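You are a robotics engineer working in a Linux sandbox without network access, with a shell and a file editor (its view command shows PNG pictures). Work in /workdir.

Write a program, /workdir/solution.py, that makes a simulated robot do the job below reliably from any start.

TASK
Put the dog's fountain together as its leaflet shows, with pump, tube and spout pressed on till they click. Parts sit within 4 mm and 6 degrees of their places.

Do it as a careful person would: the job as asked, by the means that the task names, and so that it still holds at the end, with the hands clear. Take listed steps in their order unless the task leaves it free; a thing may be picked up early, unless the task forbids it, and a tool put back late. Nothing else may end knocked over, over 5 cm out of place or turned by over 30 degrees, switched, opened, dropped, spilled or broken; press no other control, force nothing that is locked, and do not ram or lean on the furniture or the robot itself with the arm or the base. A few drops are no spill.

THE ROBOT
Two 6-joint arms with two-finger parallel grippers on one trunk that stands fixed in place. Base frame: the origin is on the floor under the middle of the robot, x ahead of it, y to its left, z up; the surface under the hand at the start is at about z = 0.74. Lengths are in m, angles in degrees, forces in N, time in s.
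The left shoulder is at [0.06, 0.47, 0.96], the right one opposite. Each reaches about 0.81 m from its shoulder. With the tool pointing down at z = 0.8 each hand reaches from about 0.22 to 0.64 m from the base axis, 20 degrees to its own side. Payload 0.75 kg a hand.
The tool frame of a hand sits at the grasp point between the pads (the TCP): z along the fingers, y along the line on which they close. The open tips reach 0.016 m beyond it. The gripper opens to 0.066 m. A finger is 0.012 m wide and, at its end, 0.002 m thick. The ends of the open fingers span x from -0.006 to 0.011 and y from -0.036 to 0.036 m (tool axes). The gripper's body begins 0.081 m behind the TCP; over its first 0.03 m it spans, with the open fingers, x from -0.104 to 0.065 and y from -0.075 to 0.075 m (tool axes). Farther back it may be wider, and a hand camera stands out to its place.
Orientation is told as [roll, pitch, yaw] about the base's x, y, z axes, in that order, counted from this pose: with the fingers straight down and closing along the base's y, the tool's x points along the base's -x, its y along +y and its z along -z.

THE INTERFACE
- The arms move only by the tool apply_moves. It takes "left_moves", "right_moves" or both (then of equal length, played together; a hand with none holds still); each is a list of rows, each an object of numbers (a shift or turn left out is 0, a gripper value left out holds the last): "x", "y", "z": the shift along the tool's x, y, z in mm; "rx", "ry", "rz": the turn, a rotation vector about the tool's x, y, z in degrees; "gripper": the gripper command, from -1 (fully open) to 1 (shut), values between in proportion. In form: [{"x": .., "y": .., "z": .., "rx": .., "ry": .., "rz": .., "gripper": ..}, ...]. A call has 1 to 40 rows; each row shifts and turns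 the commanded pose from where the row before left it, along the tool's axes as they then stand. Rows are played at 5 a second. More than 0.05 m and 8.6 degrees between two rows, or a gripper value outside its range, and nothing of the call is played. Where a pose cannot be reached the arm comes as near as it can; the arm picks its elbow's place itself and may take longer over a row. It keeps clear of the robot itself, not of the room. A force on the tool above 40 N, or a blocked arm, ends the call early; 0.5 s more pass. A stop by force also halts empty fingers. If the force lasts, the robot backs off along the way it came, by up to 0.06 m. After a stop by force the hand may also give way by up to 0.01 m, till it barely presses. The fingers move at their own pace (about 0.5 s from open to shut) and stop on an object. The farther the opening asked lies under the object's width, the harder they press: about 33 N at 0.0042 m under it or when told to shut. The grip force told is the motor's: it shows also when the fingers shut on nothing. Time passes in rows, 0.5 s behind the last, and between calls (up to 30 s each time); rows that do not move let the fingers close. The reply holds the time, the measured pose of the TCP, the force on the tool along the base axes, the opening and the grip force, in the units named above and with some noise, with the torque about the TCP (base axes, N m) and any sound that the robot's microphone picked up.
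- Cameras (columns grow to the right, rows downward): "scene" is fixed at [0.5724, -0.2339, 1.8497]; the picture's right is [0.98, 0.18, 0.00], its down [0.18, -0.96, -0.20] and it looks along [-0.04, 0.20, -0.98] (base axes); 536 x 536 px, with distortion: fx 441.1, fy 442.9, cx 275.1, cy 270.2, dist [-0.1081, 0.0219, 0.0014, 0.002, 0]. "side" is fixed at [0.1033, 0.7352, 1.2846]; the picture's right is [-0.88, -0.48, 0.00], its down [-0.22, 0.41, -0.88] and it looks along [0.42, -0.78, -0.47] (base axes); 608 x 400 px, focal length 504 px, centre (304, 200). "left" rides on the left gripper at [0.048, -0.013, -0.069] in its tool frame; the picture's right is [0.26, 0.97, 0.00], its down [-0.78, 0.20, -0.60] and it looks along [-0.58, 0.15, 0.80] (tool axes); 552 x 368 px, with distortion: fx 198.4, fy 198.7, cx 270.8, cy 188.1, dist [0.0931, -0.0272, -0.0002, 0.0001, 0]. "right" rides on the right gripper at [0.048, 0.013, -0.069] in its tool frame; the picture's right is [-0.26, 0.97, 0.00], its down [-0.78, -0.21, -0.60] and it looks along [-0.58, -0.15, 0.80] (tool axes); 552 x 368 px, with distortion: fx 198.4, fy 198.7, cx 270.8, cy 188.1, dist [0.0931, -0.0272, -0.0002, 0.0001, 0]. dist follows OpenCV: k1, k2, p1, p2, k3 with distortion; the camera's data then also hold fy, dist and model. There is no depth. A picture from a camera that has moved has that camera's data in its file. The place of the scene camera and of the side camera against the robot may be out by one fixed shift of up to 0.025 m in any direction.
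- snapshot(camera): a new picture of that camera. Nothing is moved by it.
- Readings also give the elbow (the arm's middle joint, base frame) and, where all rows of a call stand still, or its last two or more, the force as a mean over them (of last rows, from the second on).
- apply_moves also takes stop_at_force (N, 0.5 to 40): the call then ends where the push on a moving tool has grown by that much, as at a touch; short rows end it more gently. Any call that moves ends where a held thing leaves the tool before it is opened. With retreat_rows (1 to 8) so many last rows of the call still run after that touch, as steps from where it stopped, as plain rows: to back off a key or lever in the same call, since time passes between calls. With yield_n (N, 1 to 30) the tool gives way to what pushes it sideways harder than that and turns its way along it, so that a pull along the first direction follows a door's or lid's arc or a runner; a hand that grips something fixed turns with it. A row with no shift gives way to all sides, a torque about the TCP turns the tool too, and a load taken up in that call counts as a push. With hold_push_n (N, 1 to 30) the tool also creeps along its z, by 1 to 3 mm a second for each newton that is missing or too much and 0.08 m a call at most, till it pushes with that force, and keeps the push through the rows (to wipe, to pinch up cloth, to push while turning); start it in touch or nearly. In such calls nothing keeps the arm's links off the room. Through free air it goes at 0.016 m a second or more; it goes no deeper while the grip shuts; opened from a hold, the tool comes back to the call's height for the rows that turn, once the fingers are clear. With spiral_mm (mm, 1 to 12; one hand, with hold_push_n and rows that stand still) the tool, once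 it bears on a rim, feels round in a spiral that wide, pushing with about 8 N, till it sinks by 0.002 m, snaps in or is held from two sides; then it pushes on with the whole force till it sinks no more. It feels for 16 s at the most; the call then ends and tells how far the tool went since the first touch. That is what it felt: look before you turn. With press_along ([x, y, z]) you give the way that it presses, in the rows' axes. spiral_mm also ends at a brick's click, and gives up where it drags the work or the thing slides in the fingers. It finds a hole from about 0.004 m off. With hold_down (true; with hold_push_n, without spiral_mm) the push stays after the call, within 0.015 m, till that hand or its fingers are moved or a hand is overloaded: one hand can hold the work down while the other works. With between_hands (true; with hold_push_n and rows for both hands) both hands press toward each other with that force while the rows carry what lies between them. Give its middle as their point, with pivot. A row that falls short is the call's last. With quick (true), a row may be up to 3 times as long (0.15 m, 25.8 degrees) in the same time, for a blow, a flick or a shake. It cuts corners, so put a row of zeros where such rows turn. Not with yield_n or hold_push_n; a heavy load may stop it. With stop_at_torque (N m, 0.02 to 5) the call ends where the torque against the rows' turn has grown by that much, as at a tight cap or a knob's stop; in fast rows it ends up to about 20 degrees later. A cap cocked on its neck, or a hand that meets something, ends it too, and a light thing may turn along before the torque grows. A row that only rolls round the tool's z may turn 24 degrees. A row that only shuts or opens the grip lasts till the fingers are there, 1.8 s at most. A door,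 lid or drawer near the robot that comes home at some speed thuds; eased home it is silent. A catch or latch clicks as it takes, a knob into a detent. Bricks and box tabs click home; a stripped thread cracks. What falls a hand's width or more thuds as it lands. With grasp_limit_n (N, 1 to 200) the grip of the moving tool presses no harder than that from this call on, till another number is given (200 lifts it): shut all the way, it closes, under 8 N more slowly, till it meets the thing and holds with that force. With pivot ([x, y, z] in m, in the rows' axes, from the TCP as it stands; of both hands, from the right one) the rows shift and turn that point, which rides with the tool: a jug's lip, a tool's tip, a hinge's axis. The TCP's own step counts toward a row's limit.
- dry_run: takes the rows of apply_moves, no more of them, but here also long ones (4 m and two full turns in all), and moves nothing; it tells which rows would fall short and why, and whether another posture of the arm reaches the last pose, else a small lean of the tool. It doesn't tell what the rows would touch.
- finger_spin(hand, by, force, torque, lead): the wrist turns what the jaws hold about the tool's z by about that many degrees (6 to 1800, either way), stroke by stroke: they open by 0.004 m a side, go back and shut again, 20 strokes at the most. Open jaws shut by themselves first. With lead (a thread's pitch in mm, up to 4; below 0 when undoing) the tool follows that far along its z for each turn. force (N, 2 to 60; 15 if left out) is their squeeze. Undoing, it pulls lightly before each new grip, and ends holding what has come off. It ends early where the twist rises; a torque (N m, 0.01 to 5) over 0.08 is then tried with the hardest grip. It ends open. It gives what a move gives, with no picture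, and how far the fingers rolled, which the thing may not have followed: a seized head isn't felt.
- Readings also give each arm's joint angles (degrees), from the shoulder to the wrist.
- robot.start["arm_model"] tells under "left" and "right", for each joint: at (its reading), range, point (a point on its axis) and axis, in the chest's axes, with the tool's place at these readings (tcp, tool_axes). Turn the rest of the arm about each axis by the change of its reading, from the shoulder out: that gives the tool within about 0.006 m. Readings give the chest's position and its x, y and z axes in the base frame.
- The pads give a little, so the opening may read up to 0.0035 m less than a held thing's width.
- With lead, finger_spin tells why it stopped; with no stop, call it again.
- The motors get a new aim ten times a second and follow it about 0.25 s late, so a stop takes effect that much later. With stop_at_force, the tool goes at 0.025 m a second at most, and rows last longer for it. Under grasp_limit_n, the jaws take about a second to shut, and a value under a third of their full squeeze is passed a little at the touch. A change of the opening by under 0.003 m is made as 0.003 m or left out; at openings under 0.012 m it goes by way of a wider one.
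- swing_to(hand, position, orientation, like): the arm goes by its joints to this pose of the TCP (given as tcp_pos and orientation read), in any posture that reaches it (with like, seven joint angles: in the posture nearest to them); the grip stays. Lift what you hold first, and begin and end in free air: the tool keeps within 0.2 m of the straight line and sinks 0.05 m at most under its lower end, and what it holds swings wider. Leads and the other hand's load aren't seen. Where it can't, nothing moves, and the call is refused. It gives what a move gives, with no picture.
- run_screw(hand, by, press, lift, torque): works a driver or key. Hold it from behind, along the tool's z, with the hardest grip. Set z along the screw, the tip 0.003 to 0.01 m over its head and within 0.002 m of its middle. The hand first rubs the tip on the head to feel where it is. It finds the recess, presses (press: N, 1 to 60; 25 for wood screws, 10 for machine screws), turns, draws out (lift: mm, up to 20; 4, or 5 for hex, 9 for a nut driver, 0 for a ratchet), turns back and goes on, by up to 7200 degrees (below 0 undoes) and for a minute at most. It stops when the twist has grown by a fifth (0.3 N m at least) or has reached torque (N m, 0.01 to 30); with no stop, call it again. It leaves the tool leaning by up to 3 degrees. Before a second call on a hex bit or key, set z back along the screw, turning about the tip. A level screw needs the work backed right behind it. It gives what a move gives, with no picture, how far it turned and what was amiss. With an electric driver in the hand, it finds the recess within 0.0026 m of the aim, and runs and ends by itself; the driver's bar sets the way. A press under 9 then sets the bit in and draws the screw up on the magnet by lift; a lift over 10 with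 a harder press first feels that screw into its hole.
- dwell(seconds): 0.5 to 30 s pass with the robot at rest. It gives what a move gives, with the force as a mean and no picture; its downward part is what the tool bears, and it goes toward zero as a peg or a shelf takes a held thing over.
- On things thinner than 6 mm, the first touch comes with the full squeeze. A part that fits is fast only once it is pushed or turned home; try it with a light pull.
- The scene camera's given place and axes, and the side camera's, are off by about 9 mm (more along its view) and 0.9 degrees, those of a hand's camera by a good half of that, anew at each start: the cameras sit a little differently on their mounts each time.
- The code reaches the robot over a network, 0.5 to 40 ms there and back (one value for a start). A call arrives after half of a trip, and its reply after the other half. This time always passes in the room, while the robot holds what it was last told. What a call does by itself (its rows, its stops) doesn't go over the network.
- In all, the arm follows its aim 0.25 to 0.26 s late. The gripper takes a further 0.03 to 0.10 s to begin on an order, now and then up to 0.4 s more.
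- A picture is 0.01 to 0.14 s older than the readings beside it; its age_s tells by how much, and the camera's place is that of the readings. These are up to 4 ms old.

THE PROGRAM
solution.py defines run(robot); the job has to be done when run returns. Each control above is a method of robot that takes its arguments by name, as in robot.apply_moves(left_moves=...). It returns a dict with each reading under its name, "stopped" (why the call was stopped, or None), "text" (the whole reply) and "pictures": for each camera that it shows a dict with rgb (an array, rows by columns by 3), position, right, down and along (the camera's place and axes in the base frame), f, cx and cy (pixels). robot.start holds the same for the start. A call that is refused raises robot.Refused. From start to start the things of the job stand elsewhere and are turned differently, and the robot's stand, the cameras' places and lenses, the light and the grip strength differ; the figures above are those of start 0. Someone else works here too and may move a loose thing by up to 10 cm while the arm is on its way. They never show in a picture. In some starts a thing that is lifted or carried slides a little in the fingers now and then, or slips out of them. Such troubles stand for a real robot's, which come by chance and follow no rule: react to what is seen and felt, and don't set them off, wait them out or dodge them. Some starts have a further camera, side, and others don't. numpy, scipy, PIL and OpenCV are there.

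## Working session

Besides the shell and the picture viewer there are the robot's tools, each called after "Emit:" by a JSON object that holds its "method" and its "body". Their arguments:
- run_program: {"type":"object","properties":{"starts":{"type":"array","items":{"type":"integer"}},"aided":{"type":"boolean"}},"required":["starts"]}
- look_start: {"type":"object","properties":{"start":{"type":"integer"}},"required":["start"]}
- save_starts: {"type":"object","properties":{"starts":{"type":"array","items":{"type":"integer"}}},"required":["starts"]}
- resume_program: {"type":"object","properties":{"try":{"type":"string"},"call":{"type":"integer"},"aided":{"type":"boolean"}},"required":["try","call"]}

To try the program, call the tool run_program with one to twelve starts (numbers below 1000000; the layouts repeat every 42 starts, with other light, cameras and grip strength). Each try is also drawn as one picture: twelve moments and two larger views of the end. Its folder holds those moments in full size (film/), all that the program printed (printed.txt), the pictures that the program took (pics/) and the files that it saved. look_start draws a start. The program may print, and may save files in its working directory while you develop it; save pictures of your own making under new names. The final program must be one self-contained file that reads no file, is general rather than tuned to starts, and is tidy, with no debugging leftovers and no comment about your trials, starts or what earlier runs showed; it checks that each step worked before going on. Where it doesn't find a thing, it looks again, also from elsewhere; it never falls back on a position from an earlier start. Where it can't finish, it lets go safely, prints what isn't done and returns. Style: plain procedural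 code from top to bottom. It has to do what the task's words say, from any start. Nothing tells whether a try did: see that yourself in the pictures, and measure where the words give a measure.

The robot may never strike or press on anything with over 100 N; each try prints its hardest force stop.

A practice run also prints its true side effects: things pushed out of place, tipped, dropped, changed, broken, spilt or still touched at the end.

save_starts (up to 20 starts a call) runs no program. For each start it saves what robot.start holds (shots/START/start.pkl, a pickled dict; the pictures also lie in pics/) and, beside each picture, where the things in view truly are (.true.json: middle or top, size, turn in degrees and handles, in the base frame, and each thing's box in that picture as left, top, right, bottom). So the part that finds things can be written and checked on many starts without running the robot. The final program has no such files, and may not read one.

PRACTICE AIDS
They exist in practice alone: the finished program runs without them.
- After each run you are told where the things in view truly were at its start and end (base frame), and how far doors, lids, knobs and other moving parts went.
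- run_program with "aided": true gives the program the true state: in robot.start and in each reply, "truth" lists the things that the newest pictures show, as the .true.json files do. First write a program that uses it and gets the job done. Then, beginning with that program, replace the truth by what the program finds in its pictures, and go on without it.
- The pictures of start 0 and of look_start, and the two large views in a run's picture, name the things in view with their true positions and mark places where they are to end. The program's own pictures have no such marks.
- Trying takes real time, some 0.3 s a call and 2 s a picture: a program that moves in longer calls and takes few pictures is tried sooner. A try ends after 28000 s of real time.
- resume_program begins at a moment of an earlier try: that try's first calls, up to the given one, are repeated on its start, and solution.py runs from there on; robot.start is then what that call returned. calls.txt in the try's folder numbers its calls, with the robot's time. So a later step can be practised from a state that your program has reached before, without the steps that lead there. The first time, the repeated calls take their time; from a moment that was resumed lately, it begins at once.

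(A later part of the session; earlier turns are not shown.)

```bash
cd /workdir/work; cat src/p5_find.py; sed -n 105,223p src/p8_look.py
```

```text
# ---------------------------------------------------------------- finding things

PARTS = ("basin", "tray", "plate", "ring", "cap", "first filter", "second filter", "pump", "tube")
GROUND = np.stack(np.meshgrid(np.arange(0.17, 0.72, 0.002), np.arange(-0.76, 0.66, 0.002), indexing="ij"), axis=-1)
# What stands out from above: its tone, its radius and its height.
SPOTS = {"basin": [(BLUE, 0.03, 0.07)], "tray": [(DARK, 0.009, 0.02)], "plate": [(DARK, 0.009, 0.02)],
         "filter": [(DARK, 0.026, 0.012)], "pump": [(DARK, 0.02, 0.02)], "ring": [(BLUE, 0.03, 0.015)],
         "cap": [(BLUE, 0.02, 0.018)], "tube": [(DARK, 0.005, 0.075), (BLUE, 0.01, 0.05)]}
# The least and the most brightness and blueness of each part, against the white in the picture.
COLOURS = {"basin": (0.15, 1.1, -0.03, 0.6), "tray": (0.4, 2, -0.2, 0.2), "plate": (0.3, 2, -0.2, 0.2),
           "filter": (0.05, 0.42, -0.15, 0.2), "pump": (0.1, 0.6, -0.15, 0.2), "ring": (0.15, 0.8, 0.2, 0.9),
           "cap": (0.3, 1.1, 0.25, 0.9), "tube": (0.38, 2, -0.22, 0.15), "lying tube": (0.38, 2, -0.1, 0.15),
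           "board": (0, 9, -1, 1)}
# The tilts, in degrees, at which a round part may come to lie on a floor, or against something.
FALLEN = {"tube": (90,), "pump": (90, 145), "cap": (53, 90, 180), "ring": (90,), "filter": (90,)}
PROPPED = {"tube": (55,), "pump": (), "cap": (), "ring": (20, 50), "filter": (15, 50)}
FLOORS = {"board": 0, "basin": 0.006, "tray": 0.0044, "plate": 0.01}


def lost_at(name):
    """The places where a part was lost, the latest first."""
    return [place for lost, place in world.losses if lost == name]


def top_view(view, height):
    """The tones as seen from straight above at this height, and where the picture has any."""
    points = apply(inverse(camera_pose(view)), np.dstack([GROUND, np.zeros(GROUND.shape[:2]) + height]))
    pixels = project(view, points)
    shown = ~view.covered[pixel_indices(view, pixels)] & (np.linalg.norm(points[..., :2], axis=-1) < 1.5 * points[..., 2])
    shown &= np.linalg.norm(points, axis=-1) < (0.38 if view.camera in HANDS else np.inf)
    return cv2.remap(view.tones, pixels.astype(np.float32), None, cv2.INTER_LINEAR, borderMode=cv2.BORDER_REPLICATE), shown


def floor_under(name, points):
    """The height on which this part would come to lie at each of the points."""
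    if name in world.done or name == "basin":
        return np.full(points.shape[:-1], place_of(name)[2, 3] if name in world.done else BOARD_TOP)
    floor = np.full(points.shape[:-1], BOARD_TOP - 0.01 * SHAPES[kind_of(name)].round)
    for other, height in FLOORS.items():
        if other != name and other in world.parts and world.parts[other].base not in HANDS:
            if other == "basin" and name in FLOORS:
                height = FITTINGS[name].seats[0][2, 3]
            inside = beyond_footprint(other, place_of(other), points) < 0
            floor[inside] = np.maximum(floor[inside], place_of(other)[2, 3] + height)
    return floor


def right_colour(view, kind, pose):
    where = pixel_indices(view, project(view, apply(pose, SHAPES[kind].flesh)))
    if view.covered[where].all():
        return True
    red, green, blue = np.median(view.rgb[where][~view.covered[where]], axis=0) / view.white
    darkest, brightest, least, most = COLOURS["lying tube" if kind == "tube" and is_askew(camera_pose(view) @ pose) else kind]
    return darkest < (red + green + blue) / 3 < brightest and least < (blue - red) / (blue + red + 1e-6) < most


def is_convincing(view, kind, fit):
    """Whether a fit is good enough for a first sight from near by. The shaded side of a lying tube matches poorly."""
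    pose = camera_pose(view) @ fit.pose
    if not (is_askew(pose) and SHAPES[kind].round):
        return fit.share > 0.55 and right_colour(view, kind, fit.pose)
    least = 0.5 if kind == "tube" and abs(pose[2, 2]) < 0.12 else 0.62
    return fit.share > least and fit.extent > 75 and right_colour(view, kind, fit.pose)


def merit(fit):
    return fit.share * fit.matched ** 0.2 if fit else 0


def is_refuted(kind, pose):
    alike = np.cos((25 if SHAPES[kind].round else 2.5) * DEG)
    return any(kind == other and np.linalg.norm(middle_of(kind, pose) - middle_of(kind, wrong)) < 0.015
               and abs(pose[:3, 2] @ wrong[:3, 2]) > alike and pose[2, 2] * wrong[2, 2] > -0.5 for other, wrong in world.refuted)


def could_rest(name, pose):
    """Whether a part could stay at this pose: it stands, lies on a floor or leans against something."""
    if not is_askew(pose) or resting(kind_of(name), pose)[0] is not pose:
        return True
    points = apply(pose, np.linspace(*np.split(SHAPES[kind_of(name)].hull, 2), 7))
    return any(distance_to(stay.kind, apply(inverse(place_of(other)), points)).min() < 8 * MM
               for other, stay in world.parts.items() if other not in (name, "board"))


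def best_fit(view, name, groups, deviation):
    """The best likely fit, from one search near each group of guessed poses."""
    camera, kind = camera_pose(view), kind_of(name)
    fits = [match(view, lambda pose: shown_edges(view, name, pose), inverse(camera) @ np.array(group), spread_of(kind, group[0], deviation))
            for group in groups]
    least = 0 if view.camera not in HANDS else 55 if SHAPES[kind].round else 200
    fits = [fit for fit in fits if fit and fit.extent > least and right_colour(view, kind, fit.pose)]
    return max((fit for fit in fits if could_rest(name, camera @ fit.pose) and not is_refuted(kind, camera @ fit.pose)),
               key=merit, default=None)


def resting(kind, pose):
    """What to expect of a loose part that is seen at this pose: its pose and the doubt about it."""
    middle = middle_of(kind, pose)
    floor = floor_under(kind, middle[None, :2])[0] if kind != "board" else BOARD_TOP
    level = 10 if SHAPES[kind].round else 0 if lost_at(kind) else 3
    if kind in ("board", "basin") or tilt_of(pose) < level * DEG and abs(floor - BOARD_TOP) < MM:
        return pose_of([pose[0, 3], pose[1, 3], BOARD_TOP], about_z(yaw_of(pose))), doubt(50, 0.3, 0.2, 20)
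    for tilt in FALLEN.get(kind, ()):
        rest = lying(kind, np.r_[middle[:2], floor], tilt * DEG, np.arctan2(pose[1, 2], pose[0, 2]))
        if abs(tilt_of(pose) - tilt * DEG) < 12 * DEG and abs(middle_of(kind, rest)[2] - middle[2]) < 0.01:
            return rest @ pose_of(0, about_z(yaw_of(inverse(rest) @ pose))), doubt(50, 1.5, 2.5, 20)
    return pose, doubt(50, 7, 12, 20)


def adopt(view, name, fit):
    """Take a fit for the thing's new place. A fitted part takes the basin along, turned as little as may be."""
    pose = camera_pose(view) @ fit.pose
    if name in ("basin", *world.done) and name in world.parts:
        flip = pose_of(0, about_z(np.pi * (gap_between(pose, place_of(name))[1] > np.pi / 2)))
        moved = pose @ flip @ inverse(place_of(name)) @ place_of("basin")
        new_stay("basin", resting("basin", moved)[0], doubt(6, 0.3, 0.2, 3))
    else:
        record(view, new_stay(name, *resting(kind_of(name), pose)), fit)
        solve()


def find_board(view):
    tones, shown = top_view(view, BOARD_TOP)
    bright = shown & (tones[..., 0] < 0.55 * np.percentile(tones[shown][:, 0], 20))
    yellow = np.clip(128 + 200 * tones[..., 1] / np.minimum(tones[..., 0], -1), 108, 255).astype(np.uint8)
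    limit = cv2.threshold(yellow[bright], 0, 255, cv2.THRESH_OTSU)[0]
    beige = cv2.morphologyEx((bright & (yellow > limit)).astype(np.uint8), cv2.MORPH_OPEN, np.ones((5, 5), np.uint8))
    cover_of_board = cv2.boxFilter(beige.astype(np.float32), -1, (430, 165), borderType=cv2.BORDER_CONSTANT)
    x, y = GROUND[np.unravel_index(np.argmax(cover_of_board), beige.shape)]
    groups = [[pose_of([x, y + shift, BOARD_TOP], about_z(yaw * DEG)) for yaw in (-4, 0, 4)] for shift in (-0.04, 0, 0.04)]
    fit = best_fit(view, "board", groups, doubt(15, 12, 0.1, 2))
    if fit and fit.share > 0.2:
        adopt(view, "board", fit)
        return fit


def rim_contrast(channel):
    """How much bluer it is just inside than just outside of the basin's outline, in the best of all turns."""
    patch = GROUND[:151, :151] - GROUND[75, 75]
    outlines = [beyond_footprint("basin", pose_of(0, about_z(yaw * DEG)), patch) for yaw in range(0, 180, 8)]
    return np.max([cv2.filter2D(channel, -1, -np.sign(outline) * (np.abs(outline) < 0.012)) for outline in outlines], axis=0)


def blob_contrast(channel, radius):
    """How much a round patch stands out from all sides; an edge counts for little."""
    along_x, along_y = np.gradient(cv2.GaussianBlur(channel, (0, 0), 0.7 * radius / 0.002))
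    (xx, xy), yy = np.gradient(along_x), np.gradient(along_y, axis=1)
    return -(xx + yy) - 0.7 * np.hypot(xx - yy, 2 * xy)


def peaks_of(contrast, allowed, radius, count):
    """The places of the highest peaks, on or near the board."""
    peaks = contrast >= cv2.dilate(contrast, np.ones((int(radius / 0.002) + 5,) * 2, np.uint8))
    peaks &= allowed & (beyond_footprint("board", place_of("board"), GROUND) < 0.08)
    return list(GROUND[peaks][np.argsort(-contrast[peaks])[:count]])


def likely_places(view, name):
    """Places where something stands out as this part would. From far off, all other parts' places are left out;
    from near by, only the small ones'. At first, all parts are expected on the board."""
    free = beyond_footprint("board", place_of("board"), GROUND) < (1 if view.camera in HANDS or world.overview else 0.03)
    for other, stay in world.parts.items():
        solid = stay.kind == kind_of(name) or stay.base is None and (view.camera == "scene" or other not in FLOORS)
        if solid and other not in (name, "board", "peg", "basin" * (name in world.done)) and tilt_of(stay.pose) < 30 * DEG:
            free &= beyond_footprint(stay.kind, place_of(other), GROUND) > 4 * MM
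    for tone, radius, height in SPOTS[kind_of(name)]:
        tones, shown = top_view(view, floor_under(name, GROUND) + height)
        channel = tones @ tone.astype(np.float32)
        contrast = rim_contrast(np.clip(channel, 0, 25) * shown) if name == "basin" else blob_contrast(channel, radius)
        yield from peaks_of(contrast, free & shown, radius, 3 if name == "basin" else 6)


def lying_tubes(view):
    """Poses at which an even bar of the tube's size stands out from both sides and from beyond its ends."""
    floor = floor_under("tube", GROUND)
    tones, shown = top_view(view, floor + 0.008)
    tones *= [1, 1.5, 1.5]
    contrasts = []
    for heading in HEADINGS[:18]:
        axes = about_z(heading)[:2, :2]
        box = np.all(np.abs((GROUND[:13, :13] - GROUND[6, 6]) @ axes) < [0.011, 0.004], axis=-1)
        means = cv2.filter2D(tones, -1, box / box.sum())

        def difference(*offsets):
            first, second = (np.roll(means, np.round(axes @ offset / 2).astype(int), (0, 1)) for offset in offsets)
            return np.sqrt(cv2.transform((first - second) ** 2, np.ones((1, 3)))) ** 0.5

        sides = [np.minimum(difference((x, 0), (x, -13)), difference((x, 0), (x, 13))) for x in (-23, 0, 23)]
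        ends = [difference((x, 0), (2.2 * x, 0)) for x in (-23, 23)]
        uneven = np.hypot(difference((0, 0), (-23, 0)), difference((0, 0), (23, 0)))
        contrasts.append((sum(sides + ends) - np.max(sides + ends, axis=0)) / 4 - 0.35 * uneven)
    for place in peaks_of(np.max(contrasts, axis=0), shown, 0.02, 8):
        cell = tuple(np.round((place - GROUND[0, 0]) / 0.002).astype(int))
        yield lying("tube", np.r_[place, floor[cell]], 90 * DEG, HEADINGS[np.argmax([contrast[cell] for contrast in contrasts])])


def lowered(kind, pose, ray, props):
    """The pose of a large part, moved along a ray till it bears on the board or on any of these points."""
    for _ in range(3):
        local = apply(inverse(pose), props)
        lift = local[beyond_footprint(kind, np.eye(4), local) < 0, 2].max(initial=BOARD_TOP - apply(pose, SHAPES[kind].hull)[:, 2].min())
        pose = shifted(pose, ray * lift / ray[2])
    return pose


def leaning_poses(view, name, point):
    """How a large part may lean on other things, with its collar in line with a point; also if the tube is in the collar."""
    ray = camera_pose(view)[:3, 3] - point
    for passed in ("board", "tube")[:1 + (beyond_footprint("basin", place_of("basin"), point) < -0.04)]:
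        props = np.concatenate([corners_of(other) for other in world.parts if other not in (name, "board", passed)])
        for side in np.arange(0, 360, 90) * DEG:
            turns = [[about_z(yaw + side) @ about_x(tilt * DEG) @ about_z(-side) for tilt in range(0, 55, 5)] for yaw in HEADINGS[:18]]
            yield [min((lowered(name, pose_of(point, axes) @ pose_of([0, 0, -0.02]), ray, props) for axes in tilts),
                       key=lambda pose: pose[2, 3] - 0.012 * tilt_of(pose)) for tilts in turns]


def change_in(view):
    """How much a picture of the scene camera differs from that of the last survey."""
    now, before = (top_view(each, BOARD_TOP + 0.02)[0] for each in (view, world.overview or view))
    return np.minimum(np.linalg.norm(cv2.GaussianBlur(now - before, (0, 0), 1.5), axis=-1), 30)


def changed_places(view):
    return peaks_of(blob_contrast(change_in(view), 0.03), top_view(view, BOARD_TOP + 0.02)[1], 0.05, 2)


def collars(view, name):
    """Where the scene camera shows a new spot, light or dark, near the place where a large part was lost."""
    tones, shown = top_view(view, floor_under(name, GROUND) + 0.02)
    near = shown & (np.linalg.norm(GROUND - lost_at(name)[0], axis=-1) < 0.15)
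    novelty = cv2.blur(change_in(view), (21, 21)) ** 2
    return [place for sign in (1, -1) for place in peaks_of(novelty * blob_contrast(sign * tones[..., 0], 0.01), near, 0.01, 5)]


def cover_large_edges(view):
    """Leave out the edges of the large things: two of them side by side look like the tube."""
    covered = view.covered.astype(np.uint8)
    for name in FLOORS.keys() & world.parts.keys():
        pose = inverse(camera_pose(view)) @ place_of(name)
        edges, gap = shown_edges(view, name, pose), 0.018 if name == "board" else 0.003
        lines = np.linspace(edges[:, 0] - gap * edges[:, 1], edges[:, 0] + gap * edges[:, 1], 15)
        covered[pixel_indices(view, project(view, apply(pose, lines)))] = 1
    view.covered = cv2.dilate(covered, np.ones((7, 7), np.uint8)) > 0
    view.slopes.clear()


def find_askew(view, name, points):
    """The best fits of a part that has fallen over near one of the points: on a floor, and against something."""
    kind = kind_of(name)
    if not SHAPES[kind].round:
        places = np.array(collars(view, name) if view.camera == "scene" else points[:5, :2]).reshape(-1, 2)
        groups = [group for point in np.c_[places, floor_under(name, places) + 0.02] for group in leaning_poses(view, name, point)]
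        return [best_fit(view, name, groups, doubt(5, 4, 4, 4))]
    fallen, propped = ([[lying(kind, point, tilt * DEG, heading) for heading in HEADINGS[::2]] for point in points[:7] for tilt in tilts]
                       for tilts in (FALLEN[kind], PROPPED[kind]))
    if kind == "tube":
        fallen = fallen[:1] + [[pose] for pose in lying_tubes(view)]
        cover_large_edges(view)
    return [best_fit(view, name, fallen, doubt(7, 1.5, 1.5, 6)), best_fit(view, name, propped, doubt(8, 6, 7, 6))]


def find(view, name, hints=()):
    """Search the whole picture for a part: upright, and from near by also in its seat or fallen over.
    A large part that was lost shows from far off how it leans."""
    kind, near = kind_of(name), view.camera in HANDS
    form, places = SHAPES[kind], np.array([*hints, *likely_places(view, name)]).reshape(-1, 2)
    points = np.c_[places, floor_under(name, places)]
    yaws = [0] if form.round else np.arange(0, 180, 12) * DEG
    groups = [[pose_of(point, about_z(yaw)) for yaw in yaws] for point in points]
    if near and name in ORDER and name not in world.done and FITTINGS[kind].mate in ("basin", *world.done):
        groups += [[place_of("basin") @ seat] for seat in free_seats(name)]
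    fit = best_fit(view, name, groups, doubt(8 if kind == "basin" else 6, 3, 0.5, 0.01 if form.round else 4))
    telling = near or not form.round and lost_at(name)
    if telling and name not in ("basin", *world.done) and not (fit and fit.share > 0.75):
        for askew in find_askew(view, name, points):
            if merit(askew) > 1.08 * merit(fit) and is_convincing(view, kind, askew):
                fit = askew
    if fit and (is_convincing(view, kind, fit) if near else fit.share > 0.45):
        adopt(view, name, fit)
        return fit
        record(view, new_stay("ring", pose, doubt(2, 2, 3, 2)), fit)
        world.parts["ring"].seen = True
    return "ring" in world.parts


def look_at(hand, name, spin=0, lean=15, distance=0.24, **options):
    take_turn(hand)
    travel(hand, viewpoint(hand, middle_of(kind_of(name), place_of(name)), spin, lean, distance))
    return look(hand, name, **options)


def nearest_hand(place):
    return min(HANDS, key=lambda hand: distance_from(hand, place))


def fountain_top():
    """The large part by which the fountain shows from above."""
    return next((name for name in ("plate", "tray") if name in world.done), "basin")


def loose_parts():
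    """The fountain as far as it is built, and the parts that are not yet fitted."""
    return [fountain_top()] + [name for name in PARTS[1:] if name not in world.done]


def behind_arms(view, point):
    """Whether an arm is in the way of the camera's view of a point."""
    joints = np.array([[*links(hand, arm.q)[2][1:4], tool_pose(hand)[:3, 3]] for hand, arm in world.arms.items()])
    bones = np.linspace(joints[:, :-1], joints[:, 1:], 10).reshape(-1, 3)
    return np.linalg.norm(np.linspace(camera_pose(view)[:3, 3], point, 60)[:, None] - bones, axis=-1).min() < 0.07


def overlook():
    """With both arms out of the way, bring the loose parts' places up to date from the scene camera."""
    for hand in HANDS:
        park(hand)
    view = picture("scene")
    if "board" not in world.parts and not find_board(view):
        raise Trouble("the board is not in sight")
    gone = [name for name in loose_parts() if name not in world.parts or not is_expected(sight(view, name))]
    former = {name: world.parts.pop(name) for name in gone if name != fountain_top() and name in world.parts}
    for name in gone:
        unclear = name in former and (is_askew(former[name].pose) or behind_arms(view, former[name].pose[:3, 3]))
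        if unclear or not find(view, name) and name in former:
            world.parts[name] = former[name]
            former[name].seen = False
    return view


def sweep(name, overview):
    """Search for a part with the hands' cameras, from ever other sides: at the likely places, then all along the board."""
    places = lost_at(name)[:2]
    places += changed_places(overview) if world.overview else []
    places += [place_of("basin")[:2, 3]] * 3 if "basin" in world.parts else []
    places += list(likely_places(overview, name))[:3]
    places += [apply(place_of("board"), [x, y, 0])[:2] for y in (0.3, 0.1, -0.1, -0.3) for x in (-0.08, 0.08)]
    for place in places:
        hand = nearest_hand(place)
        take_turn(hand)
        travel(hand, viewpoint(hand, np.r_[place, BOARD_TOP], next(world.spins), -3, 0.26 if SHAPES[kind_of(name)].round else 0.33))
        if find(picture(hand), name, [place]):
            return True
    return False


def verify(name):
    """Whether a part has been seen from near by where it is taken to be, or can be seen there now."""
    if name not in world.parts:
        return False
    hand = nearest_hand(place_of(name)[:3, 3])
    angles = ((70, -5), (-60, 0), (130, -5), (-130, -5), (0, -10)) if is_askew(place_of(name)) else ((0, 15), (40, 25))
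    return resting_stay(name).seen or any(look_at(hand, name, spin, lean) for spin, lean in angles)


def locate(name, overview):
    """Whether a part can be made sure of: where it is taken to be, at the next likeliest places, or after a search."""
    for count in range(9):
        if verify(name):
            return True
        refuted = name in world.parts and name != fountain_top()
        if refuted:
            refute(name)
        if not (refuted and count < 2 and find(overview, name) or sweep(name, overview)):
            break
    return False


def is_buried(name):
    """Whether a small part is taken to be under a large one that has fallen on it, and which is fitted first."""
    earlier = [other for other in ("tray", "plate") if other in world.parts and other not in world.done
               and name in ORDER[ORDER.index(other) + 1:]]
    return name in world.parts and any(beyond_footprint(other, place_of(other), place_of(name)[:3, 3]) < 0.01 for other in earlier)


def survey():
    """Make sure of where the loose parts are: found from above and seen from near by."""
    view = overlook()
    missing = next((name for name in loose_parts() if not (is_buried(name) or locate(name, view))), None)
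    world.refuted.clear()
    if missing:
        raise Trouble(f"the {missing} is not in sight")
    world.overview = view


def get_bearings():
    """Learn each arm's errors by looking at a large part from several sides."""
    overlook()
    for hand in HANDS:
        large = [name for name in ("tray", "plate", "basin") if name in world.parts]
        if not large:
            raise Trouble("the fountain's parts are not in sight")
        name = min(large, key=lambda name: distance_from(hand, place_of(name)[:3, 3]))
        for spin, lean in ((0, 15), (70, 0), (-45, 30)):
            look_at(hand, name, spin, lean, fingers=True)
        take_turn(hand)
        travel(hand, viewpoint(hand, apply(place_of("board"), [-0.06, 0, 0]), 0, 15, 0.24))
        look(hand)
    survey()
    new_stay("peg", place_of("tube"), doubt(1, 1, 1, 1))
```

```bash
cd /workdir/runs/063_start242/pics; python3 - <<'E'
import cv2, numpy as np
names=['047_right','050_right','054_right','586_right','607_right','612_right','625_right','629_right','632_right','635_right','638_right','641_right']
ims=[]
for n in names:
    im=cv2.imread(n+'.png'); 
    cv2.putText(im,n,(5,20),0,0.7,(0,0,255),2); ims.append(im)
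m=np.vstack([np.hstack(ims[i:i+3]) for i in range(0,12,3)])
cv2.imwrite('/workdir/work/r242.png',m); print(m.shape)
E
cd /workdir; cat work/brief.py; python3 work/brief.py 060_start200 2>&1 | tail -30; grep -n "cap" runs/060_start200/log.txt | head -60
```

```text
(1472, 1656, 3)
# brief.py RUN [lines] : one-line-per-event digest of the logs
import sys,glob,re
for f in sorted(glob.glob(f'/workdir/runs/{sys.argv[1]}*/log.txt'),key=lambda s:int(s.split('start')[1].split('/')[0])):
    L=open(f).read().splitlines(); ev=[]; cur=''
    for l in L:
        if re.search(r'>>|MISSING|settle False|\*\* heard: (?!snap)|Error|Traceback',l) or '!!' in l and 'row 1 ' not in l: ev.append(re.sub(r'\s+',' ',l)[:170])
    seq=' '.join((re.search(r'(shift_basin|set_down|insert) (l|r)\w+ (\w+)?',l) or [0,'','',''])[1][:2]+':'+(re.search(r'(shift_basin|set_down|insert) (l|r)\w+ (\w+)?',l)[3] or '')[:3] for l in L if re.search(r'(shift_basin|set_down|insert) (l|r)',l))
    print('==',f.split('/')[3],L[-1].strip(),'|',seq.replace('in:',''))
    for e in ev[:int(sys.argv[2]) if len(sys.argv)>2 else 8]: print('   ',e)
== 060_start200 609 end t=783 real=1146 cpu=103 | sh: pum rin se:rin rin tub sh: tra fir sec pla se:cap cap
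     37 look #10 r MISSING ba cap:0.60/14/10[15.8 25.9 8.9]
     40 look #11 r MISSING ba
     201 !! stopped in row 2 (right hand): the held thing left the tool; the comma w 0.0661 0.0487 t=317.3 T[0. 0.] z34 t1
     201 >> Trouble: the right arm stopped in row 2 (right hand): the held thing left the tool; the commanded pose is now the measured one.
     551 !! stopped in row 2 (right hand): the held thing left the tool; the comma w 0.0655 0.0 t=717.1 T[ 384. -357. 763.] t0
     551 >> Trouble: the right arm stopped in row 2 (right hand): the held thing left the tool; the commanded pose is now the measured one.
     609 >> The fountain is put together.
10:  34   find cap scene 0.57 [ 688.9 -225.2  739.4] t0
11:  37   switch cap 0.60->0.60
12:  37   look #10 r MISSING  ba cap:0.60/14/10[15.8 25.9  8.9]
14:  40   find cap scene NONE
15:  40   sweep cap
16:  43     find cap right NONE
17:  46     find cap right NONE
18:  49     find cap right NONE
19:  52     find cap right NONE
20:  55     find cap right 0.81 [ 338.8 -364.5  750.4] t55 T[ 329. -364.  758.] t53
21:  58   look #17 r ok  pl ba cap:0.72/48/3[-0.1  0.3 -2.7] ri tr se pu tu fi T[ 329. -364.  758.] t53
157: 524 advance cap t=679 cpu=96
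158: 527   pick_up right cap lean -45 at [ 335.7 -363.3  750. ]
159: 532     look #88 r ok  cap:0.82/41/1[ 0.2 -0.2 -0.9] T[ 329. -364.  758.] t53
160: 535     look #89 r ok  cap:0.84/42/0[ 0.1 -0.2 -0.2] T[ 329. -364.  758.] t53
161: 544     look #90 r ok  cap:0.89/36/0[-0.2 -0.1  0.3] | in[-3.  -0.  24.5] t56.5 T[ 336. -358.  921.] t55
163: 544   set_down right cap [ 378. -360.  750.]
164: 548     look #91 r ok  cap:0.84/35/5[-0.2  0.4  0.9] | in[-2.9 -0.  28.4] t1.0 T[ 383. -357.  792.] t1
168: 555 advance cap t=722 cpu=100
169: 559   find cap scene 0.90 [ 379.5 -358.1  750. ] t0 T[ 384. -357.  763.] t0
170: 562   look #93 r ok  cap:0.77/39/0[ 0.2  0.1 -0.4] T[ 384. -357.  763.] t0
171: 562   pick_up right cap lean 5 at [ 379.8 -358.3  750. ]
172: 567     look #94 r ok  cap:0.82/41/0[ 0.2  0.  -0.1] T[ 384. -357.  763.] t0
173: 571     look #95 r ok  cap:0.84/42/0[ 0.1  0.  -0.1] T[ 384. -357.  763.] t0
174: 579     look #96 r ok  cap:0.88/35/0[ 0.2  0.1 -0.4] | in[-0.1 -0.1 18.8] t1.6 T[ 390. -356.  910.] t1
176: 579   insert right cap d=0.560
177: 582     look #97 r ok  plat:0.80/64/0[ 0.1  0.  -0.3] cap:0.74/28/0[ 0.4  0.2 -0.8] tu | in[-0.1 -0.1 18.8] t0.2 T[0.5 0.9] z164 t1 | off[ 0.1 -0.8 67.6] t0.1 T[ 0.4 -1.4] z68 t0 y0
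178: 585     look #98 r ok  pl cap:0.81/31/0[ 0.3  0.1 -0.5] | in[-0.2 -0.  19. ] t0.3 T[0. 0.] z128 t1
```

View /workdir/work/r242.png

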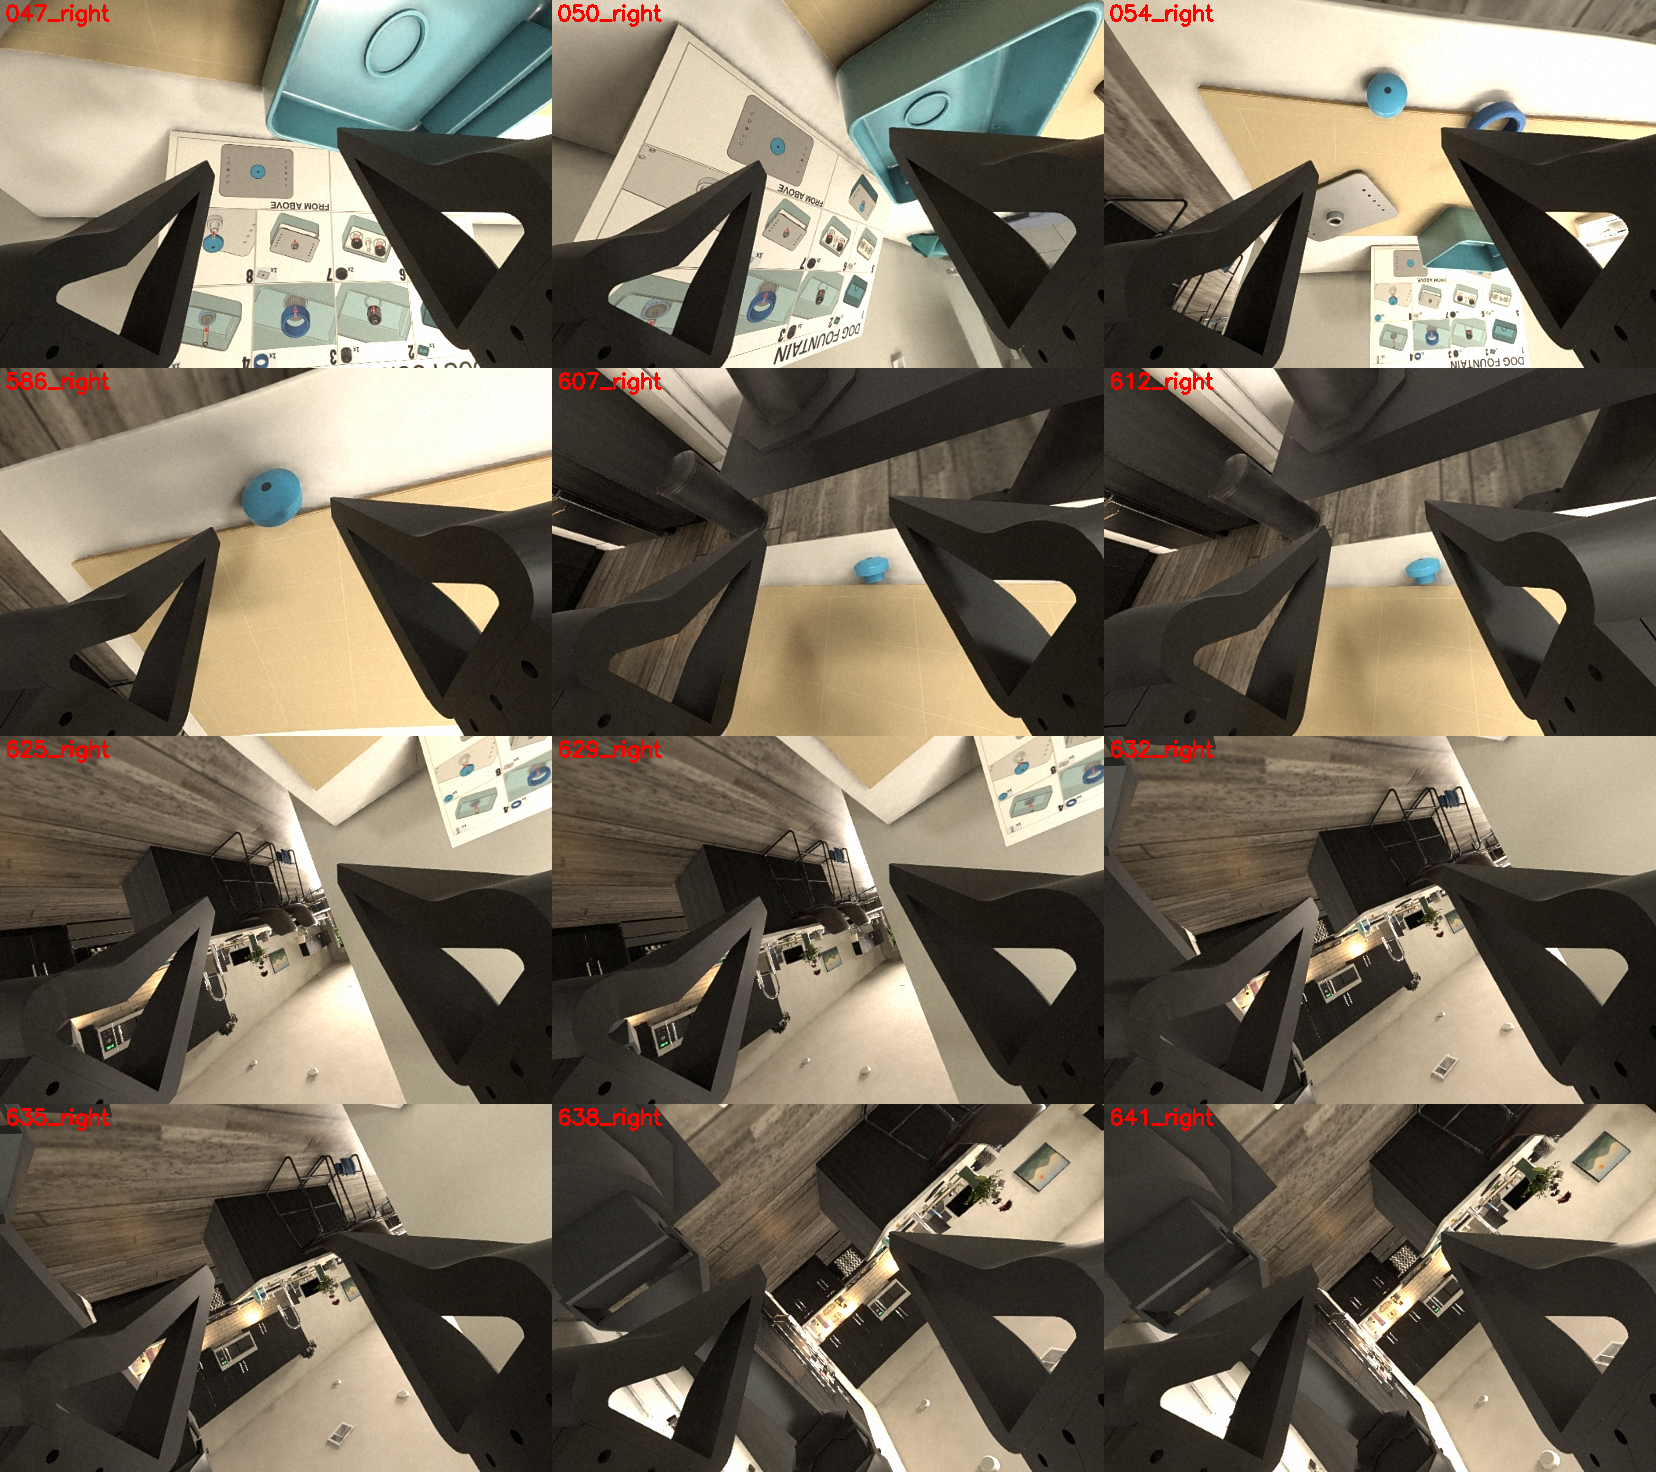

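```bash
cd /workdir/work; cat src/p2_shapes.py; cat src/p4_estimate.py
```

```text
# ---------------------------------------------------------------- the shapes of the parts

CELL, RIM = 0.25 * MM, 45 * MM                       # grid and margin of the distance tables
ANY, DARK, BLUE, INDIGO = np.array([[0, 0, 0], [1, 0, 0], [0, 1, 0], [0, 0.8, 0.7]])


def lathe(profile, core=(0, 0), at=(0, 0)):
    """A profile swept round a rectangle, or round a point if the core is left out; all in mm.

    The profile lists radius and height, outward along the foot and back along the top. Letters mark the
    corners that show in pictures: o as the outline, in the part's own tone; s as an outline in any tone;
    w as the edge of a darker wall; h as the edge of a darker middle. A single corner is a mere marking.
    """
    corners = [item.split() for item in profile.split(",")]
    radius, height = np.array([corner[:2] for corner in corners], float).T * MM
    core = np.array(core) * MM
    count = int(np.clip(radius.max() / (2.5 * MM), 2, 9))
    bases, angles = [], []
    for quarter, signs in enumerate(([1, 1], [-1, 1], [-1, -1], [1, -1])):
        first, last = core * signs, core * [-signs[1], signs[0]]
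        length = int(min(np.linalg.norm(last - first) / (6.5 * MM), 24))
        bases += [first] * count + [first + (last - first) * (i + 0.5) / length for i in range(length)]
        angles += [quarter + (i + 0.5) / count for i in range(count)] + [quarter + 1] * length
    angles = np.array(angles) * np.pi / 2
    body = SimpleNamespace(radius=radius, height=height, core=core, at=np.array(at) * MM, table=None,
                           marks=["".join(corner[2:]) for corner in corners],
                           bases=np.c_[np.array(bases) + np.array(at) * MM, 0 * angles],
                           outward=np.c_[np.cos(angles), np.sin(angles), 0 * angles])
    if len(corners) > 1:
        solid = np.zeros((int((height.max() + 2 * RIM) / CELL), int((radius.max() + 2 * RIM) / CELL)), np.uint8)
        polygon = (np.c_[np.where(radius > 0, radius, -RIM), height] + RIM) / CELL
        cv2.fillPoly(solid, [np.round(polygon).astype(np.int32)], 1)
        body.table = CELL * (cv2.distanceTransform(1 - solid, cv2.DIST_L2, 5) - cv2.distanceTransform(solid, cv2.DIST_L2, 5))
    return body


def shape(tone, *bodies):
    """A part, with its origin in the middle of its foot."""
    main = bodies[0]
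    outline = main.bases + main.radius.max() * main.outward
    return SimpleNamespace(tone=tone, bodies=bodies, core=main.core, radius=main.radius.max(), round=not main.core.any(),
                           hull=np.concatenate([outline, outline + [0, 0, main.height.max()]]),
                           flesh=main.bases + main.radius.mean() * main.outward + [0, 0, main.height.mean()],
                           half=main.core + main.radius.max(), height=max(body.height.max() for body in bodies))


SHAPES = {
    "basin": shape(BLUE, lathe("0 0, 13 0.5, 16.3 3, 16.6 73.3 ow, 15.7 74.6 o, 13.6 75, 12.6 74 w, 12.6 6, 0 6", (88.3, 58.3)),
                   lathe("20.4 6 w, 24.6 6 w, 24.3 10 w, 21.5 9.3 w"),
                   lathe("0 38, 1 38, 1 46, 0 46", (6, 40), (94, 0)), lathe("0 38, 1 38, 1 46, 0 46", (6, 40), (-94, 0))),
    "pump": shape(DARK, lathe("0 0, 19.9 0.6 o, 19.9 27.8 o, 18.1 29.7 o, 5.3 30 sw, 5.2 39 s, 4.3 39.7 s, 0 40")),
    "ring": shape(INDIGO, lathe("20.8 1.5 o, 22 0, 26.5 0 o, 28.8 1.7 o, 28.8 19.8 o, 26.5 22 o, 22 22, 20.8 20.4 ow")),
    "tube": shape(ANY, lathe("5.7 0 h, 8 0 o, 8 76 ow, 5.7 75.6 h")),
    "tray": shape(ANY, lathe("0 0, 11 0, 10.9 17.9 ow, 8.5 17.8 w, 8.5 4.4, 0 4.4", (87, 57)),
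                  lathe("9.4 4.4, 15 4.7 w, 14.6 23.9 w, 9.4 23.9 h"),
                  *[lathe("27.5 4.4, 30 4.4, 29.9 7.6 w, 27.8 7 w", at=(x, 0)) for x in (-56, 56)],
                  *[lathe("1.5 4.8 h", (0, 14.5), (x + 7 * i, 0)) for x in (-56, 56) for i in range(-2, 3)]),
    "filter": shape(DARK, lathe("0 0, 25.9 0.5 o, 26 14.1 o, 0 14.4"), lathe("21.9 15.2 h")),
    "plate": shape(ANY, lathe("0 0, 9 0, 9 7, 16.2 6.9 o, 16.5 9.9 o, 0 10", (89.6, 59.6)),
                   lathe("10 10, 15.9 10.1 sw, 15.7 24.6 sw, 9.8 24.5 h"),
                   *[lathe("2.5 10 h", at=(x, 18 * i)) for x in (-85, 85) for i in range(-2, 3)]),
    "cap": shape(BLUE, lathe("8.3 0, 12.6 0 o, 12.6 10.3 o, 20.6 10.3 o, 20.9 20 o, 19.3 21.8 o, 12 25.3 o, 4 26.6 o, "
                             "0 26.6, 0 10, 8.3 10"),
                 lathe("3.4 26.7 h")),
    "board": shape(-BLUE, lathe("0 -10, 1 -10 o, 1 0 o, 0 0", (164, 429))),
    "corners": shape(ANY, lathe("0 0, 6 0, 6 1, 0 1", (101, 71)),      # of the basin, given a wider berth
                     *[lathe("0 0, 6 0, 6 75, 0 75", at=(x, y)) for x in (-101, 101) for y in (-71, 71)]),
    "peg": shape(ANY, lathe("0 0, 5.5 0, 5.5 8, 0 8")),
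}
SHAPES["ring"].flesh[:, 2] = 0.018                   # round the pump, only its top shows its colour


def distance_to(kind, points):
    """From points in a part's own frame to its surface; below zero inside."""
    nearest = np.full(points.shape[:-1], RIM)
    for body in SHAPES[kind].bodies:
        if body.table is not None:
            radius = np.hypot(np.maximum(np.abs(points[..., 0] - body.at[0]) - body.core[0], 0),
                              np.maximum(np.abs(points[..., 1] - body.at[1]) - body.core[1], 0))
            rows = np.clip((points[..., 2] + RIM) / CELL + 0.5, 0, body.table.shape[0] - 1).astype(int)
            columns = np.minimum((radius + RIM) / CELL + 0.5, body.table.shape[1] - 1).astype(int)
            nearest = np.minimum(nearest, body.table[rows, columns])
    return nearest


def middle_of(kind, pose):
    return apply(pose, [0, 0, SHAPES[kind].height / 2])


def lying(kind, point, tilt, heading):
    """The pose of a round part that leans toward a heading, with its middle over a point on the floor."""
    form, axes = SHAPES[kind], about_z(heading) @ about_y(tilt)
    lowest = min(np.min(body.height * np.cos(tilt) - body.radius * np.sin(tilt)) for body in form.bodies)
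    return pose_of(point - np.r_[axes[:2, 2] * form.height / 2, lowest], axes)


def beyond_footprint(kind, pose, points):
    """How far points lie outside of an upright part, seen from above."""
    form = SHAPES[kind]
    over = np.abs((points[..., :2] - pose[:2, 3]) @ about_z(yaw_of(pose))[:2, :2]) - form.core
    return np.linalg.norm(np.maximum(over, 0), axis=-1) + np.minimum(over.max(-1), 0) - form.radius


def blocked(kind, points, eye, margin):
    """Which of the points a part hides from the eye, all in its own frame."""
    form = SHAPES[kind]
    rays = eye - points + 1e-9
    bounds = (np.array([np.r_[-form.half, 0] - margin, np.r_[form.half, form.height] + margin])[:, None] - points) / rays
    first, last = np.maximum(bounds.min(0).max(1), 0), np.minimum(bounds.max(0).min(1), 1)
    hidden = first < last
    if hidden.any():
        count = int(((last - first) * np.linalg.norm(rays, axis=1))[hidden].max() / (1.6 * MM)) + 2
        shares = np.linspace(first[hidden], last[hidden], count)[..., None]
        hidden[hidden] = distance_to(kind, points[hidden] + shares * rays[hidden]).min(0) < margin
    return hidden


def edge_samples(points, tangents, sides, tone):
    """Rows of: a point, the edge's direction there, the side away from the tone, the tone."""
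    return np.stack(np.broadcast_arrays(points, tangents, sides, tone), axis=1)


def edges_of(kind, eye):
    """Samples of the edges that a part shows to an eye, in its own frame."""
    form, up, samples = SHAPES[kind], np.array([0, 0, 1.0]), []
    for body in form.bodies:
        points = body.bases + body.radius[:, None, None] * body.outward + body.height[:, None, None] * up
        tangents = np.cross(up, body.outward)
        slopes = unit(np.c_[np.roll(body.height, -1) - body.height, body.radius - np.roll(body.radius, -1)])
        normals = slopes[:, :1, None] * body.outward + slopes[:, 1:, None] * up
        facing = np.sum(normals * unit(eye - points), axis=2)
        for i, marks in enumerate(body.marks):
            wall = i if abs(slopes[i, 0]) > abs(slopes[i - 1, 0]) else i - 1
            tone = form.tone if "o" in marks else ANY
            if "o" in marks or "s" in marks:
                samples.append(edge_samples(points[i], tangents, normals[i] + normals[i - 1], tone)[facing[i] * facing[i - 1] < 0])
            if "w" in marks:
                away = points[i] - points[(i + 1) % len(points) if wall == i else wall]
                samples.append(edge_samples(points[i], tangents, unit(away), DARK)[facing[wall] > 0.25])
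            if "h" in marks and (slopes[i, 1] + slopes[i - 1, 1] < 0) == (eye[2] < body.height[i]):
                samples.append(edge_samples(points[i], tangents, body.outward, DARK))
            if ("o" in marks or "s" in marks) and body.marks[(i + 1) % len(points)] and slopes[i, 0] > 0.1:
                # Where a side wall turns away from the eye.
                for j in np.flatnonzero(facing[i] * np.roll(facing[i], 1) < 0):
                    share = facing[i, j] / (facing[i, j] - facing[i, j - 1])
                    outward = unit(body.outward[j] * (1 - share) + body.outward[j - 1] * share)
                    first, last = body.bases[j] + body.radius[i:i + 2, None] * outward + body.height[i:i + 2, None] * up
                    count = int(np.linalg.norm(last - first) / (3.5 * MM)) + 1
                    line = first + (last - first) * (np.arange(count)[:, None] + 0.5) / count
                    samples.append(edge_samples(line, unit(last - first), slopes[i, 0] * outward + slopes[i, 1] * up, tone))
    samples = np.concatenate(samples)
    return samples[~blocked(kind, samples[:, 0], eye, -0.6 * MM)]


# Cross sections of a finger in mm: z, x from and to, y from and to (counted from the face of its tip).
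FINGER = np.array([(16, -3.3, 7.8, 0, 2), (-13, -11, 11, 1.9, 17), (-38, -18, 21, 3.5, 27.5), (-50, -22, 27, 4, 28),
                   (-62, -23, 26, 4.5, 27), (-76, -23, 22, 5, 26)]) * MM


def finger_corners(width):
    """By finger, cross section and corner, in the tool's frame."""
    z, x0, x1, y0, y1 = FINGER.T
    corners = np.array([[x0, y0, z], [x1, y0, z], [x1, y1, z], [x0, y1, z]]).transpose(2, 0, 1) + [0, width / 2, 0]
    return np.array([corners, corners * [1, -1, 1]])


def finger_edges(width):
    """Samples of the fingers' outline as their own camera sees it."""
    samples = []
    for corners, sign in zip(finger_corners(width), (1, -1)):
        for first, last, side, count in ((corners[0, 2], corners[1, 2], (1, sign, 0), 14), (corners[0, 0], corners[0, 1], (0, -sign, 0), 8),
                                         (corners[0, 0], corners[2, 0], (0, -sign, 0), 14)):
            line = first + (last - first) * np.linspace(0.1, 0.9, count)[:, None]
            samples.append(edge_samples(line, unit(last - first), np.array(side, float), DARK))
    return np.concatenate(samples)
# ---------------------------------------------------------------- what is where
#
# A stay is a thing at rest in one place: in the room, on the basin or in a hand. A sighting is its pose
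# in one picture. All sightings together give the stays' poses and the errors of arms and cameras.

BOARD_TOP = 0.750
ARM_DOUBT = np.r_[np.array([1.2, 0.6, 0.6, 3, 3, 3]) * DEG,   # joints
                  np.array([7, 7, 3]) * MM,                   # shoulder's place
                  [4.5 * MM] * 3, [0.4 * DEG] * 3]            # camera on its mount
SCENE_DOUBT = np.r_[[18 * MM] * 3, [1.0 * DEG] * 3]
FIRST_DOUBT = np.r_[ARM_DOUBT, ARM_DOUBT, SCENE_DOUBT]
CAMERA_COLUMNS = {"left": np.arange(15), "right": np.arange(15, 30), "scene": np.arange(30, 36)}


def doubt(across, height, tilt, yaw):
    """Standard deviations of a pose, from mm and degrees."""
    return np.array([across * MM, across * MM, height * MM, tilt * DEG, tilt * DEG, yaw * DEG])


def mount(hand):
    """The hand's camera in the tool's frame."""
    return world.arms[hand].mount @ pose_from(world.arms[hand].error[9:])


def camera_pose(view):
    if view.camera in HANDS:
        return tool_pose(view.camera, view.q) @ mount(view.camera)
    return view.given @ pose_from(world.scene_error)


def kind_of(name):
    return name.split()[-1]


def spread_of(kind, pose, deviation):
    """The covariance of a loose thing's pose, from deviations along its own axes, or level ones if it is askew."""
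    frame = adjoint(inverse(pose) @ pose_of(middle_of(kind, pose))) if is_askew(pose) else np.eye(6)
    return frame * deviation ** 2 @ frame.T


def new_stay(name, pose, deviation, base=None):
    """From now on the thing is taken to be here; the pose is given in the frame of its base.

    In a hand the deviations are those of the point between the fingertips: across the jaws, along them and upward."""
    spread = spread_of(kind_of(name), pose, deviation)
    if base in HANDS:
        up = unit(tool_pose(base)[2, :3] * [1, 0, 1])
        frame = adjoint(inverse(pose) @ pose_of(PINCH, np.array([np.cross([0, 1, 0], up), [0, 1, 0], up]).T))
        spread = frame * deviation ** 2 @ frame.T
    stay = SimpleNamespace(name=name, kind=kind_of(name), pose=pose, guess=pose, base=base, seen=False,
                           weight=np.linalg.inv(spread), columns=len(world.spread) + np.arange(6))
    world.stays.append(stay)
    world.parts[name] = stay
    world.spread = block_diag(world.spread, spread)
    return stay


def place_of(name):
    stay = world.parts[name]
    if stay.base is None:
        return stay.pose
    return (tool_pose(stay.base) if stay.base in HANDS else place_of(stay.base)) @ stay.pose


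def corners_of(name):
    return apply(place_of(name), SHAPES[kind_of(name)].hull)


def predict(view, stay, carrier):
    """A stay's pose in a camera's frame, and its rates of change with the unknowns in the given columns."""
    hand, columns = view.camera, [CAMERA_COLUMNS[view.camera]]
    if hand in HANDS and (stay is None or stay.base == hand):
        pose = inverse(mount(hand)) @ (np.eye(4) if stay is None else stay.pose)
        rates = [np.zeros((6, 9)), -adjoint(inverse(pose))]
    else:
        place = stay.pose if carrier is None else carrier.pose @ stay.pose
        pose, rates = inverse(camera_pose(view)) @ place, []
        if hand in HANDS:
            moves = np.hstack([jacobian(hand, view.q, np.zeros(3)), np.eye(6, 3)])
            rates.append(-adjoint(inverse(place)) @ moves)
        rates.append(-adjoint(inverse(pose)))
    if stay is not None:
        rates.append(np.eye(6))
        columns.append(stay.columns)
    if carrier is not None:
        rates.append(adjoint(inverse(stay.pose)))
        columns.append(carrier.columns)
    return pose, np.hstack(rates), np.concatenate(columns)


def carrier_of(stay):
    return world.parts.get(stay.base)


def record(view, stay, fit):
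    """Keep a sighting, trusted no further than the shapes and the arm's model deserve."""
    size = SHAPES[stay.kind].half.min() if stay else 0.03
    ray = inverse(fit.pose)[:3, 3]
    noise = np.diag(np.r_[[0.3 * MM if view.camera in HANDS else 1.5 * MM] * 3, [0.1 * DEG + 0.3 * MM / size] * 3] ** 2)
    noise[:3, :3] += np.outer(ray, ray) * ((0.3 * MM + 0.2 * np.linalg.norm(ray) / view.focal[0]) / size) ** 2
    information = np.linalg.solve(np.eye(6) + fit.information @ noise, fit.information)
    world.sightings.append(SimpleNamespace(view=SimpleNamespace(camera=view.camera, q=view.q, given=view.given), stay=stay,
                                           carrier=stay and carrier_of(stay), pose=fit.pose, information=information))


def solve(rounds=3):
    """Least squares over all sightings; one that disagrees with the rest counts for less."""
    for _ in range(rounds):
        errors = [world.arms[hand].error for hand in HANDS] + [world.scene_error]
        normal = block_diag(np.diag(FIRST_DOUBT ** -2), *[stay.weight for stay in world.stays])
        pull = -normal @ np.concatenate(errors + [step_from(inverse(stay.guess) @ stay.pose) for stay in world.stays])
        for sighting in world.sightings:
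            pose, rates, columns = predict(sighting.view, sighting.stay, sighting.carrier)
            miss = step_from(inverse(pose) @ sighting.pose)
            fresh = not hasattr(sighting, "trust")
            sighting.trust = 1 if fresh else 1 / (1 + miss @ sighting.information @ miss / 20)
            weighted = sighting.trust * rates.T @ sighting.information
            normal[np.ix_(columns, columns)] += weighted @ rates
            pull[columns] += weighted @ miss
        step = np.linalg.solve(normal, pull)
        for error, columns in zip(errors, CAMERA_COLUMNS.values()):
            error += step[columns]
        for stay in world.stays:
            stay.pose = stay.pose @ pose_from(step[stay.columns])
    world.spread = np.linalg.inv(normal)


def shown_edges(view, name, pose):
    """The edges of a thing at this pose in the camera's frame that no other thing hides."""
    eye = inverse(pose)[:3, 3]
    edges = edges_of(kind_of(name), eye)
    if name == "ring" and name in world.parts and (stay := world.parts[name]).base in HANDS:
        # Nipped by the jaws, the ring is an oval.
        across = stay.pose[1, :3]
        edges[:, 0] -= np.outer(edges[:, 0] @ across, across) * max(0, 1 - world.arms[stay.base].width / 0.0568)
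    edges = edges[apply(pose, edges[:, 0])[:, 2] > 0.015]
    for other, stay in world.parts.items():
        if other not in (name, "board", "peg"):
            frame = inverse(place_of(other)) @ (place_of(name) if {name, other} <= {"basin", *world.done} else camera_pose(view) @ pose)
            edges = edges[~blocked(stay.kind, apply(frame, edges[:, 0]), apply(frame, eye), 0.5 * MM)]
    return edges


def sight(view, name, slack=doubt(0.7, 0.7, 0.4, 0.4)):
    """Look for a thing near where it should be; returns the fit if it is there."""
    stay = world.parts[name]
    guess, rates, columns = predict(view, stay, carrier_of(stay))
    spread = rates @ world.spread[np.ix_(columns, columns)] @ rates.T
    if SHAPES[stay.kind].round:
        spread[5] = spread[:, 5] = 0
    fit = match(view, lambda pose: shown_edges(view, name, pose), [guess], spread + np.diag(slack ** 2))
    if fit:
        miss = step_from(inverse(guess) @ fit.pose)
        spread += np.diag(doubt(0.7, 1, 1, 0.5) ** 2)
        fit.surprise = miss @ np.linalg.solve(np.eye(6) + fit.information @ spread, fit.information) @ miss
    return fit if fit and fit.share > 0.45 else None


def sight_fingers(view):
    """The fingers show where the camera sits on the hand."""
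    guess, rates, columns = predict(view, None, None)
    spread = rates @ world.spread[np.ix_(columns, columns)] @ rates.T + np.diag(doubt(0.3, 0.3, 0.2, 0.2) ** 2)
    cover(view, 0)
    fit = match(view, lambda pose: finger_edges(view.width), [guess], spread)
    if fit and fit.share > 0.5:
        record(view, None, fit)
        solve()
    view.slopes.clear()
    cover(view, 3)


def start_knowledge(start):
    world.arms = {hand: SimpleNamespace(error=np.zeros(15), trim=np.zeros((2, 6)), forward=np.ones(6, bool), adrift=True)
                  for hand in HANDS}
    world.scene_error, world.overview, world.clicks, world.done = np.zeros(6), None, 0, []
    world.spins = cycle((0, 110, -110, 55, -55))
    world.parts, world.stays, world.sightings = {}, [], []
    world.refuted, world.shunned, world.losses, world.fumbles = [], [], [], []
    world.spread = np.diag(FIRST_DOUBT ** 2)
    take_readings(start)
    for hand, arm in world.arms.items():
        arm.command, arm.mount = arm.q, inverse(tool_pose(hand)) @ given_pose(start["pictures"][hand])
```

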